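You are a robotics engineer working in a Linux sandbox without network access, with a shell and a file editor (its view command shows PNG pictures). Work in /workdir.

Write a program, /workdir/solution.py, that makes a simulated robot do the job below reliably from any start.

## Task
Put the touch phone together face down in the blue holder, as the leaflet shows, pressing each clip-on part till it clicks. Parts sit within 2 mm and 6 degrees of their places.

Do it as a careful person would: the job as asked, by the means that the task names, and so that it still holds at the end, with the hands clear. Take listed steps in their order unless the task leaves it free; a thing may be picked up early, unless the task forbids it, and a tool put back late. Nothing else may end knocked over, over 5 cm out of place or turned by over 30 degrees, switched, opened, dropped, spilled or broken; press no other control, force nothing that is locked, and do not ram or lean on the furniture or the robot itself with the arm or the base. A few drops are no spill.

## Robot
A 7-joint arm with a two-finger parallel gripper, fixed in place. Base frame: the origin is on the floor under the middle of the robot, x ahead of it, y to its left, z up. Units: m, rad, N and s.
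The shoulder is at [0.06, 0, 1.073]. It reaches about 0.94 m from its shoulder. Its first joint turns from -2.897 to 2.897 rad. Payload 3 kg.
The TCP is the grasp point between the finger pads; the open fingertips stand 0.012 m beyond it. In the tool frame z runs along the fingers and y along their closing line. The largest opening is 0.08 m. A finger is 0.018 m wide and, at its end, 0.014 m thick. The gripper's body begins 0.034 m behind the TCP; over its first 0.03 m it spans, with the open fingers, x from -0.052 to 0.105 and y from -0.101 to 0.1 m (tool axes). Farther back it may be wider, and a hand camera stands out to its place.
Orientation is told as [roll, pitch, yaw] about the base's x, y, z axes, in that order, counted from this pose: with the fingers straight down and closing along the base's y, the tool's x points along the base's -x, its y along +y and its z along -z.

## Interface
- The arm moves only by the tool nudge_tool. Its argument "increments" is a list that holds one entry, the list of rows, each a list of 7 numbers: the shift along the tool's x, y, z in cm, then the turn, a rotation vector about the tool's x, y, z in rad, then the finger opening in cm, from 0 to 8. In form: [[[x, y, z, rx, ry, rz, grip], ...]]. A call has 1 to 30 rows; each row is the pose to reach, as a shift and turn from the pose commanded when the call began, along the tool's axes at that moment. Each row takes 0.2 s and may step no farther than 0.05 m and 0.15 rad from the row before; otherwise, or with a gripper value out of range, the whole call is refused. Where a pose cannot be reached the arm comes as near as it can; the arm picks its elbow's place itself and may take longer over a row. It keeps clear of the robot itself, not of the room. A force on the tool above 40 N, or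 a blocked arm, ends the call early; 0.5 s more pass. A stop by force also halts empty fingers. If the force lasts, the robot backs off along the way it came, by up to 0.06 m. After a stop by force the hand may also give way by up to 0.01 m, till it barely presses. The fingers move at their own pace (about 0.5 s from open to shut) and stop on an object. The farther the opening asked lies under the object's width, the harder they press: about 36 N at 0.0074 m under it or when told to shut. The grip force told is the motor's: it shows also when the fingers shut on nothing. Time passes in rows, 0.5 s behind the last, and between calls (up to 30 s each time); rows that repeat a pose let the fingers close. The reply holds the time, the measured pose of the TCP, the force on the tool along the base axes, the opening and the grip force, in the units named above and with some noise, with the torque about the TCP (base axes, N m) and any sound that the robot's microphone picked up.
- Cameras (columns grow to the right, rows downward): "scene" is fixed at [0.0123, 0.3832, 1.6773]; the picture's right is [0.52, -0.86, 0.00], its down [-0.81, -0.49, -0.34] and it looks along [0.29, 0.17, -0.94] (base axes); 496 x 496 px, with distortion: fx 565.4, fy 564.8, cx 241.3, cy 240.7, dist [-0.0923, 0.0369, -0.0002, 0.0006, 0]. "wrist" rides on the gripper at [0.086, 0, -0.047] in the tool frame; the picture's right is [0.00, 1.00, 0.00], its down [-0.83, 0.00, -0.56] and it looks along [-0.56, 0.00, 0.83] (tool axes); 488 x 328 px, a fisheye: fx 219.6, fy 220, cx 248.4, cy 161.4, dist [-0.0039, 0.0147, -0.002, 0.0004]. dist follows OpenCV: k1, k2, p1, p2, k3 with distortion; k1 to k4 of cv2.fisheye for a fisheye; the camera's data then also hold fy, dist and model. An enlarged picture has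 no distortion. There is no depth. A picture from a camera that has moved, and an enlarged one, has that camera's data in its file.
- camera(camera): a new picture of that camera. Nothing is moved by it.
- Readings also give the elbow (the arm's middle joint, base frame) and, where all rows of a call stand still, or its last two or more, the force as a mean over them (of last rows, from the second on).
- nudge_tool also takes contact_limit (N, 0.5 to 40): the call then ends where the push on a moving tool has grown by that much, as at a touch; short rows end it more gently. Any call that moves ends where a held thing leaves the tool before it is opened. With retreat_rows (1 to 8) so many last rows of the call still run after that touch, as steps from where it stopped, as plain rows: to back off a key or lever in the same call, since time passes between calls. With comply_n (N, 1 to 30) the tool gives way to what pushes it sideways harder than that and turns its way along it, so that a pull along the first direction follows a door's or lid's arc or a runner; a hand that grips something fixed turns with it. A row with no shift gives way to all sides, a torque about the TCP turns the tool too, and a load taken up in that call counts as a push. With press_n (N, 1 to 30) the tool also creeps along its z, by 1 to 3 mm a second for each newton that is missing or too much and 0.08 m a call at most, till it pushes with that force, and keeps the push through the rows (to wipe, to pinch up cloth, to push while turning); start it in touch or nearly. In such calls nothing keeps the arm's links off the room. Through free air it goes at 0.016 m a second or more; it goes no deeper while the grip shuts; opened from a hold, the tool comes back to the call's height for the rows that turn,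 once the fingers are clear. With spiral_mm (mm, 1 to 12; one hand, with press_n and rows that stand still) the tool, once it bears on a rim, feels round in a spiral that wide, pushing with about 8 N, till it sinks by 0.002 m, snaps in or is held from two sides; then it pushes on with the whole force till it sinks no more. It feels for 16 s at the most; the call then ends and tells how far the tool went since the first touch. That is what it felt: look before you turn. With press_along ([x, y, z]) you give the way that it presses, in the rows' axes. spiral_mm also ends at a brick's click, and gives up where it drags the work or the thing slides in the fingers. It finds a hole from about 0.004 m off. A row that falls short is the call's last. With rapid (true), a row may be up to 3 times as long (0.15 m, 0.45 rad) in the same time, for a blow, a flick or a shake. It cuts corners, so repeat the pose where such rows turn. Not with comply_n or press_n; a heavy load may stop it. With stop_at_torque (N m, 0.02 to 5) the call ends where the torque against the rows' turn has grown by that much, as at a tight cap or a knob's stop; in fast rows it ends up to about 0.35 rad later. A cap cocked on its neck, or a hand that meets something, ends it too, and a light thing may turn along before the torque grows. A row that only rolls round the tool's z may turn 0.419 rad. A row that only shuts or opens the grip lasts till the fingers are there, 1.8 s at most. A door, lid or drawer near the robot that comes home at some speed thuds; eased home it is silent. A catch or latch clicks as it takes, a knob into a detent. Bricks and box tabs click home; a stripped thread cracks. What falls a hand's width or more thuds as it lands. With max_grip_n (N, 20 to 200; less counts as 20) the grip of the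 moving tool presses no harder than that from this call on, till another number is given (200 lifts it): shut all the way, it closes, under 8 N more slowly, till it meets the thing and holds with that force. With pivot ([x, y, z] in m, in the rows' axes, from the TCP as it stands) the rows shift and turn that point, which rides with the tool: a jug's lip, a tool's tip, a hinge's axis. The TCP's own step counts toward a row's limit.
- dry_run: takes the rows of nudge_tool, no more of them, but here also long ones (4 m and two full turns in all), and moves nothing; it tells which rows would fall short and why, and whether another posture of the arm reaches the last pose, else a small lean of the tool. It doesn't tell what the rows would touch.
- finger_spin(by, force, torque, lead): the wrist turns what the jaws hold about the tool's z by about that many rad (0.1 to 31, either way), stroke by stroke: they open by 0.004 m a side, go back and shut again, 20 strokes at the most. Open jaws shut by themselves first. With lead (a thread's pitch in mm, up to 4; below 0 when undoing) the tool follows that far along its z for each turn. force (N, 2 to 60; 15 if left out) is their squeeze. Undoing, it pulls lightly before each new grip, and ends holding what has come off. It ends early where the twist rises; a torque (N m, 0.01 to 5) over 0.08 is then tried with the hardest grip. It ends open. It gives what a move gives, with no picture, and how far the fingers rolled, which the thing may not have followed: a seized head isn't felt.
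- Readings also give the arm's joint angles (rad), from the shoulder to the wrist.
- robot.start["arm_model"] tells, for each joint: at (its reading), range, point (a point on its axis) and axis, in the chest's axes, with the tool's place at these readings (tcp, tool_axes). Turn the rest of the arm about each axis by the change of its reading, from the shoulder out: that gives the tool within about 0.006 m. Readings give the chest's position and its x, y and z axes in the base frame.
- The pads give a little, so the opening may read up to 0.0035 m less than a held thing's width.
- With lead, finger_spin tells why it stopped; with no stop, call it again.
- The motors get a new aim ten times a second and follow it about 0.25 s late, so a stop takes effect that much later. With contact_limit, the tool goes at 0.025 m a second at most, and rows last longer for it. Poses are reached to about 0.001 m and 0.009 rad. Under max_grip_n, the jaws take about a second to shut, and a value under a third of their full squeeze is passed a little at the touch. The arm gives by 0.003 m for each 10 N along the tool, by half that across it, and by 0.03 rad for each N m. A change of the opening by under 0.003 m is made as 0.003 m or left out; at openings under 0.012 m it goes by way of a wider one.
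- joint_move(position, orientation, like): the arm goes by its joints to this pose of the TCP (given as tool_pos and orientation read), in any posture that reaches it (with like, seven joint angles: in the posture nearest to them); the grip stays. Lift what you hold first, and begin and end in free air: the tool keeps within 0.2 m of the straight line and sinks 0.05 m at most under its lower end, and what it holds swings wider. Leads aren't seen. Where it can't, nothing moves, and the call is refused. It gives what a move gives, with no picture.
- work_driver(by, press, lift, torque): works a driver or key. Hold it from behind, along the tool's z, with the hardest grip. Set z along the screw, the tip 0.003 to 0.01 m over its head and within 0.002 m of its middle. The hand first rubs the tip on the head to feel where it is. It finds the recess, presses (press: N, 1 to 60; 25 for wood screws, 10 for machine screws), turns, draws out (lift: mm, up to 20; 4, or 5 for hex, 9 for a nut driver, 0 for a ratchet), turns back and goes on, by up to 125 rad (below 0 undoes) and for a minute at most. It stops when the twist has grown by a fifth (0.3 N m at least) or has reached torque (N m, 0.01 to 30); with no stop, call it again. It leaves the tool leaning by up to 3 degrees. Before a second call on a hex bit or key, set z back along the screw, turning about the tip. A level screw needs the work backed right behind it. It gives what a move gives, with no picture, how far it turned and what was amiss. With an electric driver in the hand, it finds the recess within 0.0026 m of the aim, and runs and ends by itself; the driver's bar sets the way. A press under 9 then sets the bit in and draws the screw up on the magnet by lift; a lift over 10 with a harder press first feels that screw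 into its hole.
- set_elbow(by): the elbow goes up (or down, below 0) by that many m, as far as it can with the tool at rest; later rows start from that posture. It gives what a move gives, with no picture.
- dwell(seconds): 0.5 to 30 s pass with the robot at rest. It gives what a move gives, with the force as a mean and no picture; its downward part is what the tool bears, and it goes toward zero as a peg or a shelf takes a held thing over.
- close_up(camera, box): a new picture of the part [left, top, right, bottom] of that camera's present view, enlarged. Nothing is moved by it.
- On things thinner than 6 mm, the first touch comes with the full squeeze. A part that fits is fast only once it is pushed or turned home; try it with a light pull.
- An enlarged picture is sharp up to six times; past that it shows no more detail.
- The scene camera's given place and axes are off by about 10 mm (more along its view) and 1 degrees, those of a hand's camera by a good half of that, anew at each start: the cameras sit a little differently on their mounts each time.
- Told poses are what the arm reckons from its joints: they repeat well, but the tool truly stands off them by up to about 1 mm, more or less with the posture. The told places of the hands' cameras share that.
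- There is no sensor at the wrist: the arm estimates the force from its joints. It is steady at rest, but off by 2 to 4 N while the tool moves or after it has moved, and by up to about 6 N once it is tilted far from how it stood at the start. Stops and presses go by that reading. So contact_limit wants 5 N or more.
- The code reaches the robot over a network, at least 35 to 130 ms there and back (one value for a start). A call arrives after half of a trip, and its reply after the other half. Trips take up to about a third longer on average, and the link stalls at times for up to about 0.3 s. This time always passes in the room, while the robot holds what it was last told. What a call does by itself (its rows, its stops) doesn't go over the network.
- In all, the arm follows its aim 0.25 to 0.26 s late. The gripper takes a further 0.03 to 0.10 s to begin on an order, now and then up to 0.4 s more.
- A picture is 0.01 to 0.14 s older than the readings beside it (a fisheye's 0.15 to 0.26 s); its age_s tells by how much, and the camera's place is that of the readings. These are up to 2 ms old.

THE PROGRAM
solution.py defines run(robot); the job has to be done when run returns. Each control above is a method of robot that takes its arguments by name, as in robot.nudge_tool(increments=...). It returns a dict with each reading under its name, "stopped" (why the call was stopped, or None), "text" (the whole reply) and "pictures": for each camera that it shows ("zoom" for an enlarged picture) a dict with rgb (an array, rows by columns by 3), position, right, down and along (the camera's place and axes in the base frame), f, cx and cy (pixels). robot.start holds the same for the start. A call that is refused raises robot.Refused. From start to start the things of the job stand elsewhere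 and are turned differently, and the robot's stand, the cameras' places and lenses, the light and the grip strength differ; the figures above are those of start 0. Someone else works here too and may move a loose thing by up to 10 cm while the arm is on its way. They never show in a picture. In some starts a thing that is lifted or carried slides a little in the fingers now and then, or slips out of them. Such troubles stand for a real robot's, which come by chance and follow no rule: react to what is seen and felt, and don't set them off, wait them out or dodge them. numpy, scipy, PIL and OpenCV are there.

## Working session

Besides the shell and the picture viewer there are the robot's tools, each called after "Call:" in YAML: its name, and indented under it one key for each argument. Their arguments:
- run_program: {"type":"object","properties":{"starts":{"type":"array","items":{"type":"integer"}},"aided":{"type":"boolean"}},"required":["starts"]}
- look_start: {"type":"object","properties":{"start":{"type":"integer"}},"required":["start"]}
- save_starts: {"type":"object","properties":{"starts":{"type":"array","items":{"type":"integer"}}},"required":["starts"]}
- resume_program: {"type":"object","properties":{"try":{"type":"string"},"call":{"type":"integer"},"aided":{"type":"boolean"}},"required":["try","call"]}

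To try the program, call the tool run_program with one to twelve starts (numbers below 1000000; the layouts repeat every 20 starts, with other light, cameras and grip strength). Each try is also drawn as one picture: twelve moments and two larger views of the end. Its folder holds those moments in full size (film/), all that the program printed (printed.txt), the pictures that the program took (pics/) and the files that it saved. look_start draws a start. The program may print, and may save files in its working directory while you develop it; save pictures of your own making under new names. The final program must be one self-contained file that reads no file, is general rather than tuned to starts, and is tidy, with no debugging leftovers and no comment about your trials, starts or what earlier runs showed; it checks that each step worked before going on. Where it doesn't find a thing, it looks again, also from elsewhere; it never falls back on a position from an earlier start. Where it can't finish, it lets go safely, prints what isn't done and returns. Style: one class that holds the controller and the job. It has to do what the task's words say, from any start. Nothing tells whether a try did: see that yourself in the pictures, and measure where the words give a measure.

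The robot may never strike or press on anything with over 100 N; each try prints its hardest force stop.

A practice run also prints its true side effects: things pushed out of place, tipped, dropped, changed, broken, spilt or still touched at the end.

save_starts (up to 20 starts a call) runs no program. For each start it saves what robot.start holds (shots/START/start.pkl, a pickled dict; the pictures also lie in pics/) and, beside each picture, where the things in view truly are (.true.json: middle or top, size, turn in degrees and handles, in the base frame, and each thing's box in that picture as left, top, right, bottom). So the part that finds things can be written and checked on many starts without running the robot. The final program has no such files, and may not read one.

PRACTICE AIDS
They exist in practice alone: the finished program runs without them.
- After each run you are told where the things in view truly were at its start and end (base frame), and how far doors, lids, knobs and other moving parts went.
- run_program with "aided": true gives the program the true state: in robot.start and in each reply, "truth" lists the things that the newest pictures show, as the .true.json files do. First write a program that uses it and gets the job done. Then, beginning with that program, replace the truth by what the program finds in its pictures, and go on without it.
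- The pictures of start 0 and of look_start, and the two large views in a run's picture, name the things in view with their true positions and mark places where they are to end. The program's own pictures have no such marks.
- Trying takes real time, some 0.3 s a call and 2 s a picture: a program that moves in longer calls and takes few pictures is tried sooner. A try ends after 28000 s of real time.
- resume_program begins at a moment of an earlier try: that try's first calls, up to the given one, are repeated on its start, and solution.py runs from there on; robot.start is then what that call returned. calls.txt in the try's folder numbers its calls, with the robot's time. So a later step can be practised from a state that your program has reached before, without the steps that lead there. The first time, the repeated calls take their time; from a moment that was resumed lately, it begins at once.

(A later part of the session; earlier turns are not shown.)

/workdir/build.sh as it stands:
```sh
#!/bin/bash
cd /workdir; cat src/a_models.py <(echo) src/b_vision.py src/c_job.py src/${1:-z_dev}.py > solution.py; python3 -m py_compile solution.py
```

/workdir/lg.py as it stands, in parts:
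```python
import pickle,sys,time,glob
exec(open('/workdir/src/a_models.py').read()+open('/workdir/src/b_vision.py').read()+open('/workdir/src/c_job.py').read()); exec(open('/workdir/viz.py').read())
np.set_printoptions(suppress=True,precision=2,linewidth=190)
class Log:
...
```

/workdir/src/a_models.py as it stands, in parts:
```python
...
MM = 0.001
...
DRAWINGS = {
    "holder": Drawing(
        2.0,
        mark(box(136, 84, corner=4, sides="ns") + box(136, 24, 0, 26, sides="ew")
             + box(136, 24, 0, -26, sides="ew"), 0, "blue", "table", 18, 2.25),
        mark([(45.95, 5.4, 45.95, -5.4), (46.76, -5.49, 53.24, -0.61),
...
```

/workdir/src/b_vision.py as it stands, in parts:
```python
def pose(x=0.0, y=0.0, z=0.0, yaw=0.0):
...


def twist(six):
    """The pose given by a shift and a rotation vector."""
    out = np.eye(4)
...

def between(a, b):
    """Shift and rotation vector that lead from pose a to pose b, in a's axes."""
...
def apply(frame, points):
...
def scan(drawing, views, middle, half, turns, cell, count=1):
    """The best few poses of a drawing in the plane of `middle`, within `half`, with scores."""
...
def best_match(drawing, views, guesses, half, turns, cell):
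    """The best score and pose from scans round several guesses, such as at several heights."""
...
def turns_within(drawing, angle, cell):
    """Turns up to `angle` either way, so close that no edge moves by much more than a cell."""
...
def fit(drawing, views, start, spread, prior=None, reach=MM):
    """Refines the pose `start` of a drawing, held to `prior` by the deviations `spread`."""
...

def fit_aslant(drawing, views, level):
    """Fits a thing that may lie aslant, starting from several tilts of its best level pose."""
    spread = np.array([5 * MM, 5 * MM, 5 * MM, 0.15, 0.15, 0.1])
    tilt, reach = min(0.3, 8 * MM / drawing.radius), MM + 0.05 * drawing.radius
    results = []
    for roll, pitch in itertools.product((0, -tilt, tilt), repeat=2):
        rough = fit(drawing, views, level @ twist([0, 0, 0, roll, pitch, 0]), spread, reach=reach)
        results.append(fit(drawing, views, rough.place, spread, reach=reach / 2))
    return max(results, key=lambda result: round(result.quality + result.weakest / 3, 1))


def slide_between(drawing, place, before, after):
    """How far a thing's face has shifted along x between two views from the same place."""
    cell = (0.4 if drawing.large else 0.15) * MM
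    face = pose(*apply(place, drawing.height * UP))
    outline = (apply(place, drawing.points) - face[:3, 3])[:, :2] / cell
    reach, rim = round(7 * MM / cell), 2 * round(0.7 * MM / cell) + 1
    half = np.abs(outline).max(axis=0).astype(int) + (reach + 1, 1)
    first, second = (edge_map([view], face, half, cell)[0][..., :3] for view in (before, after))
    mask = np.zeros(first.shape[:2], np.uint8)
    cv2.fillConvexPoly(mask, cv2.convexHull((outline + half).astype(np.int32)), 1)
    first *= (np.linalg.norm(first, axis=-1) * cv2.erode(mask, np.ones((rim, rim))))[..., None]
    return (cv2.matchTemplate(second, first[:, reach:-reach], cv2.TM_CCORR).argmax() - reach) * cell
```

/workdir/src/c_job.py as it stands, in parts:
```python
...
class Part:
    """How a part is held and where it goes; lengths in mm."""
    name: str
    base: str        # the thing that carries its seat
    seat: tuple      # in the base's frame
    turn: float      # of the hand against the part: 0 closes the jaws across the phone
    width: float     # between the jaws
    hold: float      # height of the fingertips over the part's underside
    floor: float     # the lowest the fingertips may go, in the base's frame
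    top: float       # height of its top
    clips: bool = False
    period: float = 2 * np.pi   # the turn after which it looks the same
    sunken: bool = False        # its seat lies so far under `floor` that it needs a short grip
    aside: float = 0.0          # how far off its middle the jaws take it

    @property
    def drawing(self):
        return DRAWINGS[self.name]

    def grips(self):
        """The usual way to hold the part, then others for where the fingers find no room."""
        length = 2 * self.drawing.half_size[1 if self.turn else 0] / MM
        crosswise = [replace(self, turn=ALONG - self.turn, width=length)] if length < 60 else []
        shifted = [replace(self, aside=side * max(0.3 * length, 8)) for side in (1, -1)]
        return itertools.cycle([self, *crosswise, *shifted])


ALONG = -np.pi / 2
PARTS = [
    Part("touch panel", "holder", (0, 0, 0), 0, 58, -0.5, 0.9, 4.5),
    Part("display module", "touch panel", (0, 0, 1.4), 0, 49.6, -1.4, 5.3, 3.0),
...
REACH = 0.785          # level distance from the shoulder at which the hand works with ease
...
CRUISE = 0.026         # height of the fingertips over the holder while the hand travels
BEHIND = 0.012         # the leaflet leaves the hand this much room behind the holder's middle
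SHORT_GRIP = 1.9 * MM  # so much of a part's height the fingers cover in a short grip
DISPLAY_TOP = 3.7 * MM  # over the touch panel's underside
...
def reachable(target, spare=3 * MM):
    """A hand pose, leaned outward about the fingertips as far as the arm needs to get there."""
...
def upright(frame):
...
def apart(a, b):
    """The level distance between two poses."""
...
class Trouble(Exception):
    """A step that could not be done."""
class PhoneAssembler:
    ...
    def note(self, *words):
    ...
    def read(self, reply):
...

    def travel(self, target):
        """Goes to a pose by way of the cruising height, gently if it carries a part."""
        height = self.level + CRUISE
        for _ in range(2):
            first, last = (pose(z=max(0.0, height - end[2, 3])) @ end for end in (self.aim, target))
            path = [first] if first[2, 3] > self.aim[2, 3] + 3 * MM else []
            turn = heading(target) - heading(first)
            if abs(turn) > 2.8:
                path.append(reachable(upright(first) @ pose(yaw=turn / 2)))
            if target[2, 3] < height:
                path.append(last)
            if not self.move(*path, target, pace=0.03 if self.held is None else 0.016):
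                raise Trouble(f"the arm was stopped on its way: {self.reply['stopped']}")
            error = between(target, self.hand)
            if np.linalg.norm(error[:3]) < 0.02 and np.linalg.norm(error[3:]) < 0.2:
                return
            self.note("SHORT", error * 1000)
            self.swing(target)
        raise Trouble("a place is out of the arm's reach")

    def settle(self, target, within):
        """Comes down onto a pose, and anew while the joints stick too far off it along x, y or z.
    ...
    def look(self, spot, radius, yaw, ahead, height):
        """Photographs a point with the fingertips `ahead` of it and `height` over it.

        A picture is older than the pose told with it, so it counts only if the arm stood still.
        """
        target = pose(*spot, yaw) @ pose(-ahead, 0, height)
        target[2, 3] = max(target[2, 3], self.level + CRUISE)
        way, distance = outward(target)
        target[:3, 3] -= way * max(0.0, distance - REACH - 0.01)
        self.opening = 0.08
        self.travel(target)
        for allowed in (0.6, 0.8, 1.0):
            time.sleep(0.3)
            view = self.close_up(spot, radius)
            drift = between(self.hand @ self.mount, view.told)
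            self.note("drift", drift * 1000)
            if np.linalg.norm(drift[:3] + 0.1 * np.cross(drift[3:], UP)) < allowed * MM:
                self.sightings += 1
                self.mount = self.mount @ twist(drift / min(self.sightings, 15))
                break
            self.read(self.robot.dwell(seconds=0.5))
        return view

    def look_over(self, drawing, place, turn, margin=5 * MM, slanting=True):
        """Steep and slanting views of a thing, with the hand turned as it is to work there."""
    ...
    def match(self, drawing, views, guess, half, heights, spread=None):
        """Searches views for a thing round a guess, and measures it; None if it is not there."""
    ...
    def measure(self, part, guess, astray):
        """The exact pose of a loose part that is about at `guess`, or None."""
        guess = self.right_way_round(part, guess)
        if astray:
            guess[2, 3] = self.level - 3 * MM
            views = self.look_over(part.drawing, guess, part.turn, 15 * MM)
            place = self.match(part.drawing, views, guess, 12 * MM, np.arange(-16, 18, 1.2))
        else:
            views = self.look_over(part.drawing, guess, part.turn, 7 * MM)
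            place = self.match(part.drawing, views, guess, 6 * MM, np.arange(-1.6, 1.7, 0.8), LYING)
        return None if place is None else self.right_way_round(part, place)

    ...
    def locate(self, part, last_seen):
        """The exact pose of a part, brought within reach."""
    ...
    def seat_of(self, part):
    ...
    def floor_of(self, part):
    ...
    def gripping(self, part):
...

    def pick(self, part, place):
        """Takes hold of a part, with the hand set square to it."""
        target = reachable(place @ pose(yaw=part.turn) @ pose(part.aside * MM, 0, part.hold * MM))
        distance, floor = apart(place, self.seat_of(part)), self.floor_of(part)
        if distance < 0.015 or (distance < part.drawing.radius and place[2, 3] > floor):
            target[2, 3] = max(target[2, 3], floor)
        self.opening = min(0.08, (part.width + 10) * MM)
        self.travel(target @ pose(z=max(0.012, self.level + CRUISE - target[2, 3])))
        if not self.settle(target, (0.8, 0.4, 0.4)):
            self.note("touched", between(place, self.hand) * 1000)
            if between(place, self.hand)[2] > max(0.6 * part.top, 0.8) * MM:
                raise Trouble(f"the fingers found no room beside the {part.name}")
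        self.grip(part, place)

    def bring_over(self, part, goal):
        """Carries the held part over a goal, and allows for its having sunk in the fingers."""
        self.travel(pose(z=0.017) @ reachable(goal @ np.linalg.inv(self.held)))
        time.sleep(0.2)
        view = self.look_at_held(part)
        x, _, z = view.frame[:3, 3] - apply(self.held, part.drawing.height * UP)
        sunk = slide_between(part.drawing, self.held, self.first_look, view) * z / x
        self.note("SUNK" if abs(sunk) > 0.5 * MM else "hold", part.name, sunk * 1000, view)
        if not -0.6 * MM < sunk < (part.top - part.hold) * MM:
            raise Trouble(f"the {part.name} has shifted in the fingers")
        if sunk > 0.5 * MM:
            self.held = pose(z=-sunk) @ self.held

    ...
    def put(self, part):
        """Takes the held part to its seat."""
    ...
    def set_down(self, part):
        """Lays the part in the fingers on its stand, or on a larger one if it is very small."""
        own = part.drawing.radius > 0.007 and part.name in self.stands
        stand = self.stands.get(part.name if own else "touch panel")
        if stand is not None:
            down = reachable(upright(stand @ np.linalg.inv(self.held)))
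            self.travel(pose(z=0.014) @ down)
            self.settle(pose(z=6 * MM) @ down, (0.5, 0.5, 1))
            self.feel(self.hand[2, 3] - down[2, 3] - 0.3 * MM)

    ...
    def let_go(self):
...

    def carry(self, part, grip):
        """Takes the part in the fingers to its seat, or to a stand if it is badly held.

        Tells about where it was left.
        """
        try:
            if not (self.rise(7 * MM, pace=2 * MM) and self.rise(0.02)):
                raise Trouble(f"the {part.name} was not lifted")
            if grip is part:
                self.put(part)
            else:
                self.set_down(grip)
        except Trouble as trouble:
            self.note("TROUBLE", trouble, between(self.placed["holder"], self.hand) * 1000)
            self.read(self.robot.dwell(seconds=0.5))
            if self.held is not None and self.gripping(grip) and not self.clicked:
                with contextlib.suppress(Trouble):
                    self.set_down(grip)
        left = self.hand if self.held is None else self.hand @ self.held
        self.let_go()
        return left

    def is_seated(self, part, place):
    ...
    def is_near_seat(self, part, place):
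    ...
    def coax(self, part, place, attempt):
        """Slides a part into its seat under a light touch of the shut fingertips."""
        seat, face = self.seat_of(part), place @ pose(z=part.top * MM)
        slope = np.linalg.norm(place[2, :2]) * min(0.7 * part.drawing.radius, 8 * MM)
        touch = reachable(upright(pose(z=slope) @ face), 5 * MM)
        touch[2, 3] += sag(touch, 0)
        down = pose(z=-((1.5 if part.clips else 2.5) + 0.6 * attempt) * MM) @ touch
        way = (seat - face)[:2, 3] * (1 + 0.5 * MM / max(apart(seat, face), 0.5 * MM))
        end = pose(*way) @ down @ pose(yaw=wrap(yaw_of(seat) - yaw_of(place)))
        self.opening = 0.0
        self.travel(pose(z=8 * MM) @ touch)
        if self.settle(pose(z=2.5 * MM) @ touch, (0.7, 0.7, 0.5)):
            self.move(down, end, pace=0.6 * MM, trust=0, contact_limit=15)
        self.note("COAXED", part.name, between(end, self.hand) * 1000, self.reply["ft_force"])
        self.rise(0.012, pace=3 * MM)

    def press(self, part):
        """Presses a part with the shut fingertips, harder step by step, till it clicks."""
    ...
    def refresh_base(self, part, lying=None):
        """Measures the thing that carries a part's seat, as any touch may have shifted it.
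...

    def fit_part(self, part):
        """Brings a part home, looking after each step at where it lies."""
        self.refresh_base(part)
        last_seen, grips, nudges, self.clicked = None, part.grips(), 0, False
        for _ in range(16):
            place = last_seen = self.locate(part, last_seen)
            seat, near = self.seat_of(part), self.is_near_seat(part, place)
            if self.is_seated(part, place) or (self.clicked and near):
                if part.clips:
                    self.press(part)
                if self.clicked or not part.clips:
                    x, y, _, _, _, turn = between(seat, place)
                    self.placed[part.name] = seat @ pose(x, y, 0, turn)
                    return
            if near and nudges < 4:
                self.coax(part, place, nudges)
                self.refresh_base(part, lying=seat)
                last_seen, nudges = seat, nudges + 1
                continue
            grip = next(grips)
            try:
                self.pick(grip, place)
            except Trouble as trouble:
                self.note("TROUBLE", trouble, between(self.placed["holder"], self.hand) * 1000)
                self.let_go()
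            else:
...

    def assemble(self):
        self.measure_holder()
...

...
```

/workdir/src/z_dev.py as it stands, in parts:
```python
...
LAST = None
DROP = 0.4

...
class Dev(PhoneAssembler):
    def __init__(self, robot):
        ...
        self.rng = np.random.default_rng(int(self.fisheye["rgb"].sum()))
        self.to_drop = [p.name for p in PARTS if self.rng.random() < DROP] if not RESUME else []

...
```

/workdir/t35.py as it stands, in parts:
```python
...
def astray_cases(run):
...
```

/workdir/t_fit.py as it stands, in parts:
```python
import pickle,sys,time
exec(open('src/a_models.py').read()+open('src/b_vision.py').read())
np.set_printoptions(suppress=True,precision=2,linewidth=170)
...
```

```bash
cd /workdir
python3 - <<'E'
p='src/b_vision.py'; s=open(p).read()
def rep(a,b):
    global s
    assert s.count(a)==1,a
    s=s.replace(a,b)
rep(s[s.index('def fit_aslant'):s.index('def slide_between')],'''def fit_aslant(drawing, views, level):
    """Fits a thing that may lie aslant, starting from several tilts of its best level pose."""
    spread = np.array([5 * MM, 5 * MM, 5 * MM, 0.15, 0.15, 0.1])
    tilt, reach = min(0.3, 8 * MM / drawing.radius), MM + 0.05 * drawing.radius
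    starts = [level @ twist([0, 0, 0, roll, pitch, 0])
              for roll, pitch in itertools.product((0, -tilt, tilt), repeat=2)]
    if drawing.large:
        cell, tilts = drawing.radius / 35, np.linspace(-0.45, 0.45, 7)
        peaks = [scan(drawing, views, level @ twist([0, 0, z * MM, roll, pitch, 0]),
                      (15 * MM, 15 * MM), turns_within(drawing, 0.2, cell), cell)[0]
                 for z, roll, pitch in itertools.product(range(-15, 16, 3), tilts, tilts)]
        starts += [place for _, place in sorted(peaks, key=lambda peak: -peak[0])[:12]]
    rough = [fit(drawing, views, start, spread, reach=reach).place for start in starts]
    results = [fit(drawing, views, start, spread, reach=reach / 2) for start in rough]
    return max(results, key=lambda result: round(result.quality + result.weakest / 3, 1))


''')
open(p,'w').write(s)
E
cat > t36.py <<'E'
exec(open('t35.py').read().split("if __name__")[0])
for s,n,G,V,guess,pl,q in astray_cases(35):
    D=DRAWINGS[n]; t=time.time(); cell=.6*MM
    _,near=best_match(D,V,[guess@pose(z=z*MM) for z in np.arange(-16,18,1.2)],(12*MM,12*MM),turns_within(D,.15,cell),cell)
    r=fit_aslant(D,V,near); sc2,_=scan(D,V,r.place,(.6*MM,.6*MM),[0],.6*MM)[0]
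    print(s,n,'old q',q,between(guess,r.place)*1000,'s %.2f q %.2f w %.2f'%(sc2,r.quality,r.weakest),'%.1fs'%(time.time()-t))
E
timeout 560 python3 t36.py; grep -A12 "DROP back" runs/035_start22/out.txt | grep -v drift | cut -c1-130 | head -5;  sed -n '/DROP back/,$p' runs/035_start22/out.txt | grep " match" | cut -c1-130 | head -5
```

```text
22 display module old q 0.44 [   0.63   -4.34    1.9   -41.32 -472.35 -187.77] s 0.73 q 0.95 w 0.94 8.3s
22 battery old q 0.9 [  0.79  -0.42  15.44  -2.18 -78.12 -52.86] s 0.71 q 0.90 w 0.80 9.5s
22 back cover old q 0.31 [   0.28   -2.52   -6.72 -463.62  -18.41   19.36] s 0.52 q 0.32 w 0.21 8.2s
23 touch panel old q 0.94 [  0.76   4.22   1.55 469.33  57.11 -93.6 ] s 0.72 q 0.94 w 0.89 10.6s
24 display module old q 0.84 [  3.93  -0.9    8.71 -45.88  56.09  -7.01] s 0.79 q 0.85 w 0.81 8.3s
24 main board old q 0.57 [   1.12   -1.25    7.96    2.61 -291.57  -14.28] s 0.71 q 0.94 w 0.89 11.0s
25 touch panel old q 0.52 [   0.04   -0.55    2.9  -292.21  199.07   64.44] s 0.54 q 0.90 w 0.84 10.2s
60 touch panel old q 0.9 [-1.92 -0.54  4.44 -6.69 -8.51 11.  ] s 0.69 q 0.90 w 0.85 9.5s
60 display module old q 0.98 [   1.89    0.23   -1.29    0.59 -163.04    5.76] s 0.77 q 0.99 w 0.98 8.0s
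60 battery old q 0.99 [-0.06  0.69 -6.83 -2.24 -1.17 -0.44] s 0.77 q 0.99 w 0.99 8.8s
61 touch panel old q 0.99 [  1.23   1.18  -0.17 180.78  32.08 -29.02] s 0.77 q 0.99 w 0.99 11.1s
61 main board old q 0.93 [  0.12   0.37  -1.86   2.97 132.48  -2.77] s 0.83 q 0.92 w 0.80 11.5s
c1237 DROP back cover 0.63 [86.46 10.49 28.46]
c1240 TROUBLE test drop [ 67.09   8.68  28.25 -35.01   2.84   9.45]
c1245 candidates 0.55[  107.52    40.22   -14.   -1135.52] 0.51[  91.02   28.22   10.   -870.56] 0.50[106.02 -31.78 -14.   719.16]
c1251 match back cover 0.59 [   0.04   -1.48   -8.57 -307.65  -15.94    7.1 ] q=0.31 w=0.10 fit#140 v376
c1257 match back cover 0.57 [   3.7     1.04   -8.76 -253.06  -13.77  154.88] q=0.23 w=0.06 fit#141 v379
c1251 match back cover 0.59 [   0.04   -1.48   -8.57 -307.65  -15.94    7.1 ] q=0.31 w=0.10 fit#140 v376
c1257 match back cover 0.57 [   3.7     1.04   -8.76 -253.06  -13.77  154.88] q=0.23 w=0.06 fit#141 v379
c1267 match back cover 0.34 [  0.81  -5.25   7.99 235.6   56.6   53.89] q=0.18 w=0.15 fit#142 v383
c1273 match back cover 0.77 [   1.48   -1.9     1.59 -154.47  239.77   54.21] q=0.99 w=0.99 fit#143 v387
c1292 match back cover 0.66 [ 0.22  0.2   1.07  4.53 -1.26 -6.72] q=1.00 w=1.00 fit#145 v392
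```

```bash
cd /workdir && python3 - <<'E'
p='src/c_job.py'; s=open(p).read()
def rep(a,b):
    global s
    assert s.count(a)==1,a
    s=s.replace(a,b)
rep('''BEHIND = 0.012         # the leaflet leaves the hand this much room behind the holder's middle
''','''BEHIND = 0.012         # a part farther behind the holder's middle is too near the leaflet
LEAFLET = 0.135, 0.35  # room for the gripper's body behind the holder's middle, and its gain with height
BODY = [(x, y, 0.046) for x in (-0.052, 0.105) for y in (-0.101, 0.101)]   # its lower corners
LEAN = 0.2             # the hand's greatest tilt at a part that lies aslant
''')
rep('''    def travel(self, target):
''','''    def crowding(self, target):
        """By how much the gripper's body would come too near the leaflet in a pose."""
        _, y, z = apply(np.linalg.inv(self.placed["holder"]) @ target, BODY).T
        return max(0.0, *(y - LEAFLET[0] - LEAFLET[1] * (z - BODY[0][2])))

    def travel(self, target):
''')
rep('''        target[:3, 3] -= way * max(0.0, distance - REACH - 0.01)
''','''        target[:3, 3] -= way * max(0.0, distance - REACH - 0.01)
        if "holder" in self.placed:
            target[:3, 3] -= self.placed["holder"][:3, 1] * self.crowding(target)
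''')
rep('''            guess[2, 3] = self.level - 3 * MM
            views = self.look_over(part.drawing, guess, part.turn, 15 * MM)
''','''            guess[2, 3] = self.level - 3 * MM
            askew = between(self.placed["holder"], upright(guess))[5]
            turn = np.clip(askew + part.turn, ALONG - 0.4, 0.4) - askew
            views = self.look_over(part.drawing, guess, turn, 15 * MM)
''')
rep(s[s.index('    def pick(self'):s.index('    def bring_over')],'''    def pick(self, part, place):
        """Takes hold of a part; tells whether the hand could be set square to it."""
        square = place @ pose(yaw=part.turn) @ pose(part.aside * MM, 0, part.hold * MM)
        tilt = between(upright(square), square)[3:]
        lean = np.clip(tilt, -LEAN, LEAN)
        low_edge = pose(z=-abs(tilt[0] - lean[0]) * part.width * MM / 2)
        target = reachable(low_edge @ upright(square) @ twist(np.r_[0, 0, 0, lean]))
        distance, floor = apart(place, self.seat_of(part)), self.floor_of(part)
        if distance < 0.015 or (distance < part.drawing.radius and place[2, 3] > floor):
            target[2, 3] = max(target[2, 3], floor)
        if self.crowding(target) > 0:
            raise Trouble(f"the {part.name} lies too near the leaflet")
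        self.opening = min(0.08, (part.width + 10) * MM)
        self.travel(target @ pose(z=max(0.012, self.level + CRUISE - target[2, 3])))
        if not self.settle(target, (0.8, 0.4, 0.4)):
            self.note("touched", between(place, self.hand) * 1000)
            if between(low_edge @ place, self.hand)[2] > max(0.6 * part.top, 0.8) * MM:
                raise Trouble(f"the fingers found no room beside the {part.name}")
        self.grip(part, place)
        return np.allclose(tilt, lean, atol=0.03)

''')
rep('''            self.travel(pose(z=0.014) @ down)
''','''            self.travel(pose(z=0.032) @ down)
''')
rep('''    def carry(self, part, grip):
        """Takes the part in the fingers to its seat, or to a stand if it is badly held.

        Tells about where it was left.
        """''','''    def carry(self, part, well_held):
        """Takes the part in the fingers to its seat, or to a stand if it is badly held.

        Tells about where it was left.
        """''')
rep('''            if grip is part:
                self.put(part)
            else:
                self.set_down(grip)''','''            if well_held:
                self.put(part)
            else:
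                self.set_down(part)''')
rep('''self.gripping(grip) and not self.clicked:
                with contextlib.suppress(Trouble):
                    self.set_down(grip)''','''self.gripping(part) and not self.clicked:
                with contextlib.suppress(Trouble):
                    self.set_down(part)''')
rep(s[s.index('    def fit_part'):s.index('    def assemble')],'''    def is_on_phone(self, part, place):
        x, y, z, _, _, turn = between(self.seat_of(part), place)
        return part.drawing.large and abs(x) < 0.046 and abs(y) < 0.02 and z > 0 and abs(turn) < 0.5

    def fit_part(self, part):
        """Brings a part home, looking after each step at where it lies."""
        self.refresh_base(part)
        last_seen, grips, nudges, self.clicked = None, part.grips(), 0, False
        for _ in range(16):
            place = last_seen = self.locate(part, last_seen)
            seat, near = self.seat_of(part), self.is_near_seat(part, place)
            if self.is_seated(part, place) or (self.clicked and near):
                if part.clips:
                    self.press(part)
                if self.clicked or not part.clips:
                    x, y, _, _, _, turn = between(seat, place)
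                    self.placed[part.name] = seat @ pose(x, y, 0, turn)
                    return
            if (near or self.is_on_phone(part, place)) and nudges < 4:
                self.coax(part, place, nudges)
                if near:
                    self.refresh_base(part, lying=place)
                last_seen, nudges = seat, nudges + 1
                continue
            grip = next(grips)
            try:
                square = self.pick(grip, place)
            except Trouble as trouble:
                self.note("TROUBLE", trouble, between(self.placed["holder"], self.hand) * 1000)
                self.let_go()
            else:
                last_seen = self.carry(grip, square and grip is part)
                grips, nudges = part.grips(), 0
        raise Trouble(f"the {part.name} could not be brought home")

''')
open(p,'w').write(s)
E
cat > t37.py <<'E'
exec(open('lg.py').read())
import re
# how near the leaflet the logged looks came, by the new rule
class J(PhoneAssembler):
    def __init__(s): pass
for d in sorted(glob.glob('runs/032_start*')):
    m=re.match(r'runs/0*(\d+)_start(\d+)',d); G=Log('%s:%s'%m.groups()); j=J(); j.placed=G.placed
    c=[(v['call'],round(j.crowding(v['hand'])*1000)) for v in G.d['views']]
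    print(d,[x for x in c if x[1]>0])
E
python3 t37.py | cut -c1-200
```

```text
runs/032_start10 []
runs/032_start2 []
runs/032_start26 []
runs/032_start41 []
runs/032_start42 []
runs/032_start46 []
runs/032_start48 []
runs/032_start49 []
```

```bash
cd /workdir && python3 - <<'E'
p='src/c_job.py'; s=open(p).read()
def rep(a,b):
    global s
    assert s.count(a)==1,a
    s=s.replace(a,b)
rep('''    aside: float = 0.0 ''','''    hollow: float = 0.0         # how far its middle lies under its top
    aside: float = 0.0 ''')
rep('''0, 58, -0.5, 0.9, 4.5),''','''0, 58, -0.5, 0.9, 4.5, hollow=3.1),''')
rep('''        seat, face = self.seat_of(part), place @ pose(z=part.top * MM)
''','''        seat, face = self.seat_of(part), place @ pose(z=(part.top - part.hollow) * MM)
''')
rep('''    def grips(self):
        """The usual way to hold the part, then others for where the fingers find no room."""''','''    def grip(self, attempt):
        """The usual way to hold the part, then others for where the fingers find no room."""''')
rep('''        return itertools.cycle([self, *crosswise, *shifted])
''','''        grips = [self, *crosswise, *shifted]
        return grips[attempt % len(grips)]
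''')
rep('''        last_seen, grips, nudges, self.clicked = None, part.grips(), 0, False
''','''        last_seen, misses, nudges, self.clicked = None, 0, 0, False
''')
rep('''            if (near or self.is_on_phone(part, place)) and nudges < 4:
''','''            if nudges < 4 and (near or (misses and self.is_on_phone(part, place))):
''')
rep('''                last_seen, nudges = seat, nudges + 1
                continue
            grip = next(grips)
''','''                last_seen, misses, nudges = seat, 0, nudges + 1
                continue
            grip = part.grip(misses)
''')
rep('''                self.let_go()
            else:
                last_seen = self.carry(grip, square and grip is part)
                grips, nudges = part.grips(), 0
''','''                self.let_go()
                misses += 1
            else:
                last_seen, misses, nudges = self.carry(grip, square and grip is part), 0, 0
''')
open(p,'w').write(s)
p='src/z_dev.py'; s=open(p).read()
rep('''if self.rng.random() < DROP]''','''if self.rng.random() < DROP and p.drawing.large]''')
rep("DROP = 0.4","DROP = 0.8")
open(p,'w').write(s)
E
./build.sh; cp src/c_job.py src/c_job_v9.bak
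```

```text
(no output)
```

Call:
run_program:
  starts: [60,61,22,23,24,25]
  aided: true

```text
start 60: the program ran to its end; ended at 831 s after 477 calls; force stops 0; side effects: none; picture: runs/036_start60/film.png
truly, at the start (base frame, m): touch panel middle [0.132, 0.695, 0.76], turned -45.0 degrees; white display module middle [0.192, 0.754, 0.757], turned -45.0 degrees; earpiece middle [0.194, 0.607, 0.757], turned -45.0 degrees; home button middle [0.228, 0.573, 0.757], turned -45.0 degrees; main board middle [0.248, 0.811, 0.757], turned -45.0 degrees; ringer middle [0.226, 0.639, 0.758], turned -45.0 degrees; coin motor middle [0.26, 0.605, 0.758], turned -45.0 degrees; shield can middle [0.262, 0.54, 0.757], turned -45.0 degrees; square camera middle [0.296, 0.506, 0.76], turned -45.0 degrees; inner frame middle [0.384, 0.443, 0.759], turned -45.0 degrees; yellow sim card middle [0.293, 0.571, 0.756], turned -45.0 degrees; memory card middle [0.327, 0.537, 0.756], turned -45.0 degrees; teal battery middle [0.443, 0.503, 0.758], turned -45.0 degrees; rose gold cover middle [0.501, 0.561, 0.759], turned -45.0 degrees; small parts rest middle [0.261, 0.572, 0.748], turned -45.0 degrees; panel rest middle [0.192, 0.754, 0.748], turned -45.0 degrees
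truly, at the end (base frame, m): touch panel middle [0.351, 0.662, 0.762], turned -45.0 degrees; white display module middle [0.351, 0.662, 0.761], turned -45.0 degrees; earpiece middle [0.388, 0.624, 0.762], turned -43.0 degrees; main board middle [0.351, 0.662, 0.765], turned -45.0 degrees; ringer middle [0.226, 0.639, 0.758], turned -44.0 degrees; coin motor middle [0.26, 0.605, 0.758], turned -45.0 degrees; shield can middle [0.262, 0.54, 0.757], turned -45.0 degrees; square camera middle [0.296, 0.506, 0.76], turned -45.0 degrees; inner frame middle [0.384, 0.443, 0.759], turned -45.0 degrees; yellow sim card middle [0.293, 0.571, 0.756], turned -45.0 degrees; memory card middle [0.327, 0.537, 0.756], turned -45.0 degrees; teal battery middle [0.443, 0.503, 0.758], turned -45.0 degrees; rose gold cover middle [0.501, 0.561, 0.759], turned -45.0 degrees; small parts rest middle [0.261, 0.572, 0.748], turned -45.0 degrees; frame rest middle [0.443, 0.503, 0.75], turned -45.0 degrees; panel rest middle [0.192, 0.755, 0.748], turned -45.0 degrees
 be brought home")
<run_path>.Trouble: the main board could not be brought home

start 61: the program ran to its end; ended at 1693 s after 907 calls; force stops 1, the hardest at 40 N; side effects: none; picture: runs/036_start61/film.png
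truly, at the start (base frame, m): touch panel middle [0.585, 0.348, 0.76], turned -90.0 degrees; white display module middle [0.669, 0.348, 0.757], turned -90.0 degrees; earpiece middle [0.554, 0.234, 0.757], turned -89.0 degrees; home button middle [0.554, 0.186, 0.757], turned -89.0 degrees; main board middle [0.749, 0.348, 0.757], turned -90.0 degrees; ringer middle [0.598, 0.234, 0.758], turned -89.0 degrees; coin motor middle [0.598, 0.186, 0.758], turned -89.0 degrees; shield can middle [0.555, 0.138, 0.757], turned -89.0 degrees; square camera middle [0.556, 0.09, 0.76], turned -89.0 degrees; inner frame middle [0.567, -0.038, 0.759], turned -89.0 degrees; yellow sim card middle [0.599, 0.138, 0.756], turned -89.0 degrees; memory card middle [0.6, 0.09, 0.756], turned -89.0 degrees; teal battery middle [0.651, -0.038, 0.758], turned -89.0 degrees; rose gold cover middle [0.733, -0.037, 0.759], turned -89.0 degrees; small parts rest middle [0.577, 0.162, 0.748], turned -89.0 degrees; panel rest middle [0.669, 0.348, 0.748], turned -90.0 degrees
truly, at the end (base frame, m): touch panel middle [0.716, 0.17, 0.762], turned -90.0 degrees; inner frame middle [0.716, 0.17, 0.766], turned -90.0 degrees; rose gold cover middle [0.716, 0.17, 0.771], turned -90.0 degrees; small parts rest middle [0.575, 0.165, 0.748], turned -88.0 degrees; panel rest middle [0.67, 0.348, 0.748], turned -90.0 degrees; frame rest middle [0.651, -0.038, 0.75], turned -90.0 degrees; leaflet middle [0.9, 0.154, 0.873], turned -90.0 degrees; green wide plug middle [0.696, -0.209, 0.744], turned -90.0 degrees; green charging lead middle [0.607, -0.235, 0.742]

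start 22: the program ran to its end; ended at 1305 s after 633 calls; force stops 0; side effects: none; picture: runs/036_start22/film.png
truly, at the start (base frame, m): touch panel middle [0.238, 0.66, 0.76], turned -45.0 degrees; white display module middle [0.298, 0.719, 0.757], turned -45.0 degrees; earpiece middle [0.322, 0.561, 0.757], turned -42.0 degrees; home button middle [0.358, 0.529, 0.757], turned -42.0 degrees; main board middle [0.354, 0.776, 0.757], turned -45.0 degrees; ringer middle [0.352, 0.594, 0.758], turned -42.0 degrees; coin motor middle [0.387, 0.562, 0.758], turned -42.0 degrees; shield can middle [0.394, 0.497, 0.757], turned -42.0 degrees; square camera middle [0.43, 0.465, 0.76], turned -42.0 degrees; inner frame middle [0.506, 0.374, 0.759], turned -52.0 degrees; yellow sim card middle [0.423, 0.53, 0.756], turned -42.0 degrees; memory card middle [0.459, 0.498, 0.756], turned -42.0 degrees; teal battery middle [0.573, 0.425, 0.758], turned -52.0 degrees; rose gold cover middle [0.638, 0.475, 0.759], turned -52.0 degrees; green charging lead middle [0.666, 0.263, 0.742]; red charging lead middle [0.744, 0.185, 0.742]
truly, at the end (base frame, m): touch panel middle [0.457, 0.626, 0.762], turned -45.0 degrees; main board middle [0.458, 0.626, 0.764], turned -45.0 degrees; ringer middle [0.355, 0.597, 0.758], turned -42.0 degrees; coin motor middle [0.393, 0.568, 0.758], turned -41.0 degrees; shield can middle [0.456, 0.628, 0.765], turned -46.0 degrees; square camera middle [0.494, 0.601, 0.767], turned -45.0 degrees; inner frame middle [0.447, 0.565, 0.76], turned -48.0 degrees; yellow sim card middle [0.439, 0.551, 0.758], turned -38.0 degrees; memory card middle [0.457, 0.494, 0.748], turned -42.0 degrees; teal battery middle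 [0.573, 0.425, 0.758], turned -52.0 degrees; rose gold cover middle [0.638, 0.475, 0.759], turned -52.0 degrees; small parts rest middle [0.394, 0.533, 0.748], turned -41.0 degrees; panel rest middle [0.298, 0.719, 0.748], turned -45.0 degrees; frame rest middle [0.573, 0.425, 0.75], turned -52.0 degrees; leaflet middle [0.585, 0.755, 0.873], turned -45.0 degrees; green wide plug middle [0.711, 0.345, 0.744], turned -45.0 degrees
be brought home")
<run_path>.Trouble: the inner frame could not be brought home

start 23: the program ran to its end; ended at 532 s after 228 calls; force stops 0; side effects: none; picture: runs/036_start23/film.png
truly, at the start (base frame, m): touch panel middle [0.026, 0.73, 0.76], turned -45.0 degrees; white display module middle [0.086, 0.79, 0.757], turned -45.0 degrees; earpiece middle [0.088, 0.643, 0.757], turned -45.0 degrees; home button middle [0.122, 0.609, 0.757], turned -45.0 degrees; main board middle [0.142, 0.846, 0.757], turned -45.0 degrees; ringer middle [0.12, 0.674, 0.758], turned -45.0 degrees; coin motor middle [0.153, 0.64, 0.758], turned -45.0 degrees; shield can middle [0.156, 0.575, 0.757], turned -45.0 degrees; square camera middle [0.19, 0.541, 0.76], turned -45.0 degrees; inner frame middle [0.278, 0.479, 0.759], turned -45.0 degrees; yellow sim card middle [0.187, 0.606, 0.756], turned -45.0 degrees; memory card middle [0.221, 0.572, 0.756], turned -45.0 degrees; teal battery middle [0.337, 0.538, 0.758], turned -45.0 degrees; rose gold cover middle [0.395, 0.596, 0.759], turned -45.0 degrees; frame rest middle [0.337, 0.538, 0.75], turned -45.0 degrees; green charging lead middle [0.454, 0.334, 0.742]
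truly, at the end (base frame, m): touch panel middle [0.16, 0.704, 0.761], turned -46.0 degrees; white display module middle [0.086, 0.79, 0.757], turned -45.0 degrees; earpiece middle [0.089, 0.646, 0.757], turned -45.0 degrees; home button middle [0.122, 0.612, 0.757], turned -45.0 degrees; main board middle [0.142, 0.846, 0.757], turned -45.0 degrees; ringer middle [0.119, 0.677, 0.758], turned -45.0 degrees; coin motor middle [0.153, 0.643, 0.758], turned -47.0 degrees; shield can middle [0.156, 0.578, 0.757], turned -45.0 degrees; square camera middle [0.19, 0.544, 0.76], turned -45.0 degrees; inner frame middle [0.278, 0.479, 0.759], turned -45.0 degrees; yellow sim card middle [0.187, 0.609, 0.756], turned -45.0 degrees; memory card middle [0.221, 0.575, 0.756], turned -45.0 degrees; teal battery middle [0.337, 0.538, 0.758], turned -45.0 degrees; rose gold cover middle [0.395, 0.596, 0.759], turned -45.0 degrees; small parts rest middle [0.155, 0.61, 0.748], turned -45.0 degrees; frame rest middle [0.337, 0.538, 0.75], turned -45.0 degrees
be brought home")
<run_path>.Trouble: the touch panel could not be brought home

start 24: the program ran to its end; ended at 313 s after 152 calls; force stops 0; side effects: none; picture: runs/036_start24/film.png
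truly, at the start (base frame, m): touch panel middle [0.168, 0.66, 0.76], turned -45.0 degrees; white display module middle [0.227, 0.719, 0.757], turned -45.0 degrees; earpiece middle [0.23, 0.572, 0.757], turned -45.0 degrees; home button middle [0.264, 0.538, 0.757], turned -45.0 degrees; main board middle [0.284, 0.776, 0.757], turned -45.0 degrees; ringer middle [0.261, 0.603, 0.758], turned -45.0 degrees; coin motor middle [0.295, 0.569, 0.758], turned -45.0 degrees; shield can middle [0.298, 0.504, 0.757], turned -45.0 degrees; square camera middle [0.332, 0.47, 0.76], turned -45.0 degrees; inner frame middle [0.419, 0.408, 0.759], turned -45.0 degrees; yellow sim card middle [0.329, 0.535, 0.756], turned -45.0 degrees; memory card middle [0.363, 0.501, 0.756], turned -45.0 degrees; teal battery middle [0.479, 0.467, 0.758], turned -45.0 degrees; rose gold cover middle [0.537, 0.525, 0.759], turned -45.0 degrees; green charging lead middle [0.595, 0.263, 0.742]; red charging lead middle [0.673, 0.185, 0.742]
truly, at the end (base frame, m): touch panel middle [0.352, 0.633, 0.768], turned -44.0 degrees; white display module middle [0.227, 0.719, 0.757], turned -45.0 degrees; earpiece middle [0.23, 0.572, 0.757], turned -45.0 degrees; home button middle [0.264, 0.538, 0.757], turned -45.0 degrees; main board middle [0.284, 0.776, 0.757], turned -45.0 degrees; ringer middle [0.261, 0.603, 0.758], turned -45.0 degrees; coin motor middle [0.295, 0.569, 0.758], turned -45.0 degrees; shield can middle [0.298, 0.504, 0.757], turned -45.0 degrees; square camera middle [0.332, 0.47, 0.76], turned -45.0 degrees; inner frame middle [0.419, 0.408, 0.759], turned -45.0 degrees; yellow sim card middle [0.329, 0.535, 0.756], turned -45.0 degrees; memory card middle [0.363,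 0.501, 0.756], turned -45.0 degrees; teal battery middle [0.479, 0.467, 0.758], turned -45.0 degrees; rose gold cover middle [0.537, 0.525, 0.759], turned -45.0 degrees; small parts rest middle [0.296, 0.537, 0.748], turned -45.0 degrees; frame rest middle [0.479, 0.467, 0.75], turned -45.0 degrees
e {part.name} was not found")
<run_path>.Trouble: the touch panel was not found

start 25: the program ran to its end; ended at 1530 s after 710 calls; force stops 0; side effects: none; picture: runs/036_start25/film.png
truly, at the start (base frame, m): touch panel middle [0.026, 0.73, 0.76], turned -45.0 degrees; white display module middle [0.086, 0.79, 0.757], turned -45.0 degrees; earpiece middle [0.088, 0.643, 0.757], turned -45.0 degrees; home button middle [0.122, 0.609, 0.757], turned -45.0 degrees; main board middle [0.142, 0.846, 0.757], turned -45.0 degrees; ringer middle [0.12, 0.674, 0.758], turned -45.0 degrees; coin motor middle [0.153, 0.64, 0.758], turned -45.0 degrees; shield can middle [0.156, 0.575, 0.757], turned -45.0 degrees; square camera middle [0.19, 0.541, 0.76], turned -45.0 degrees; inner frame middle [0.278, 0.465, 0.759], turned -43.0 degrees; yellow sim card middle [0.187, 0.606, 0.756], turned -45.0 degrees; memory card middle [0.221, 0.572, 0.756], turned -45.0 degrees; teal battery middle [0.335, 0.527, 0.758], turned -43.0 degrees; rose gold cover middle [0.391, 0.587, 0.759], turned -43.0 degrees; frame rest middle [0.335, 0.527, 0.75], turned -43.0 degrees; green charging lead middle [0.454, 0.334, 0.742]
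truly, at the end (base frame, m): touch panel middle [0.244, 0.697, 0.762], turned -45.0 degrees; main board middle [0.244, 0.698, 0.764], turned -45.0 degrees; ringer middle [0.122, 0.674, 0.758], turned -46.0 degrees; coin motor middle [0.152, 0.639, 0.758], turned -47.0 degrees; shield can middle [0.242, 0.699, 0.765], turned -45.0 degrees; square camera middle [0.281, 0.672, 0.767], turned -45.0 degrees; inner frame middle [0.235, 0.635, 0.756], turned -42.0 degrees; yellow sim card middle [0.196, 0.597, 0.748], turned -46.0 degrees; memory card middle [0.22, 0.571, 0.753], turned -44.0 degrees; teal battery middle [0.335, 0.527, 0.758], turned -43.0 degrees; rose gold cover middle [0.391, 0.587, 0.759], turned -43.0 degrees; small parts rest middle [0.151, 0.606, 0.748], turned -47.0 degrees; panel rest middle [0.085, 0.791, 0.748], turned -44.0 degrees; frame rest middle [0.335, 0.527, 0.75], turned -43.0 degrees; leaflet middle [0.373, 0.826, 0.873], turned -45.0 degrees; green wide plug middle [0.499, 0.415, 0.744], turned -45.0 degrees
be brought home")
<run_path>.Trouble: the inner frame could not be brought home
```

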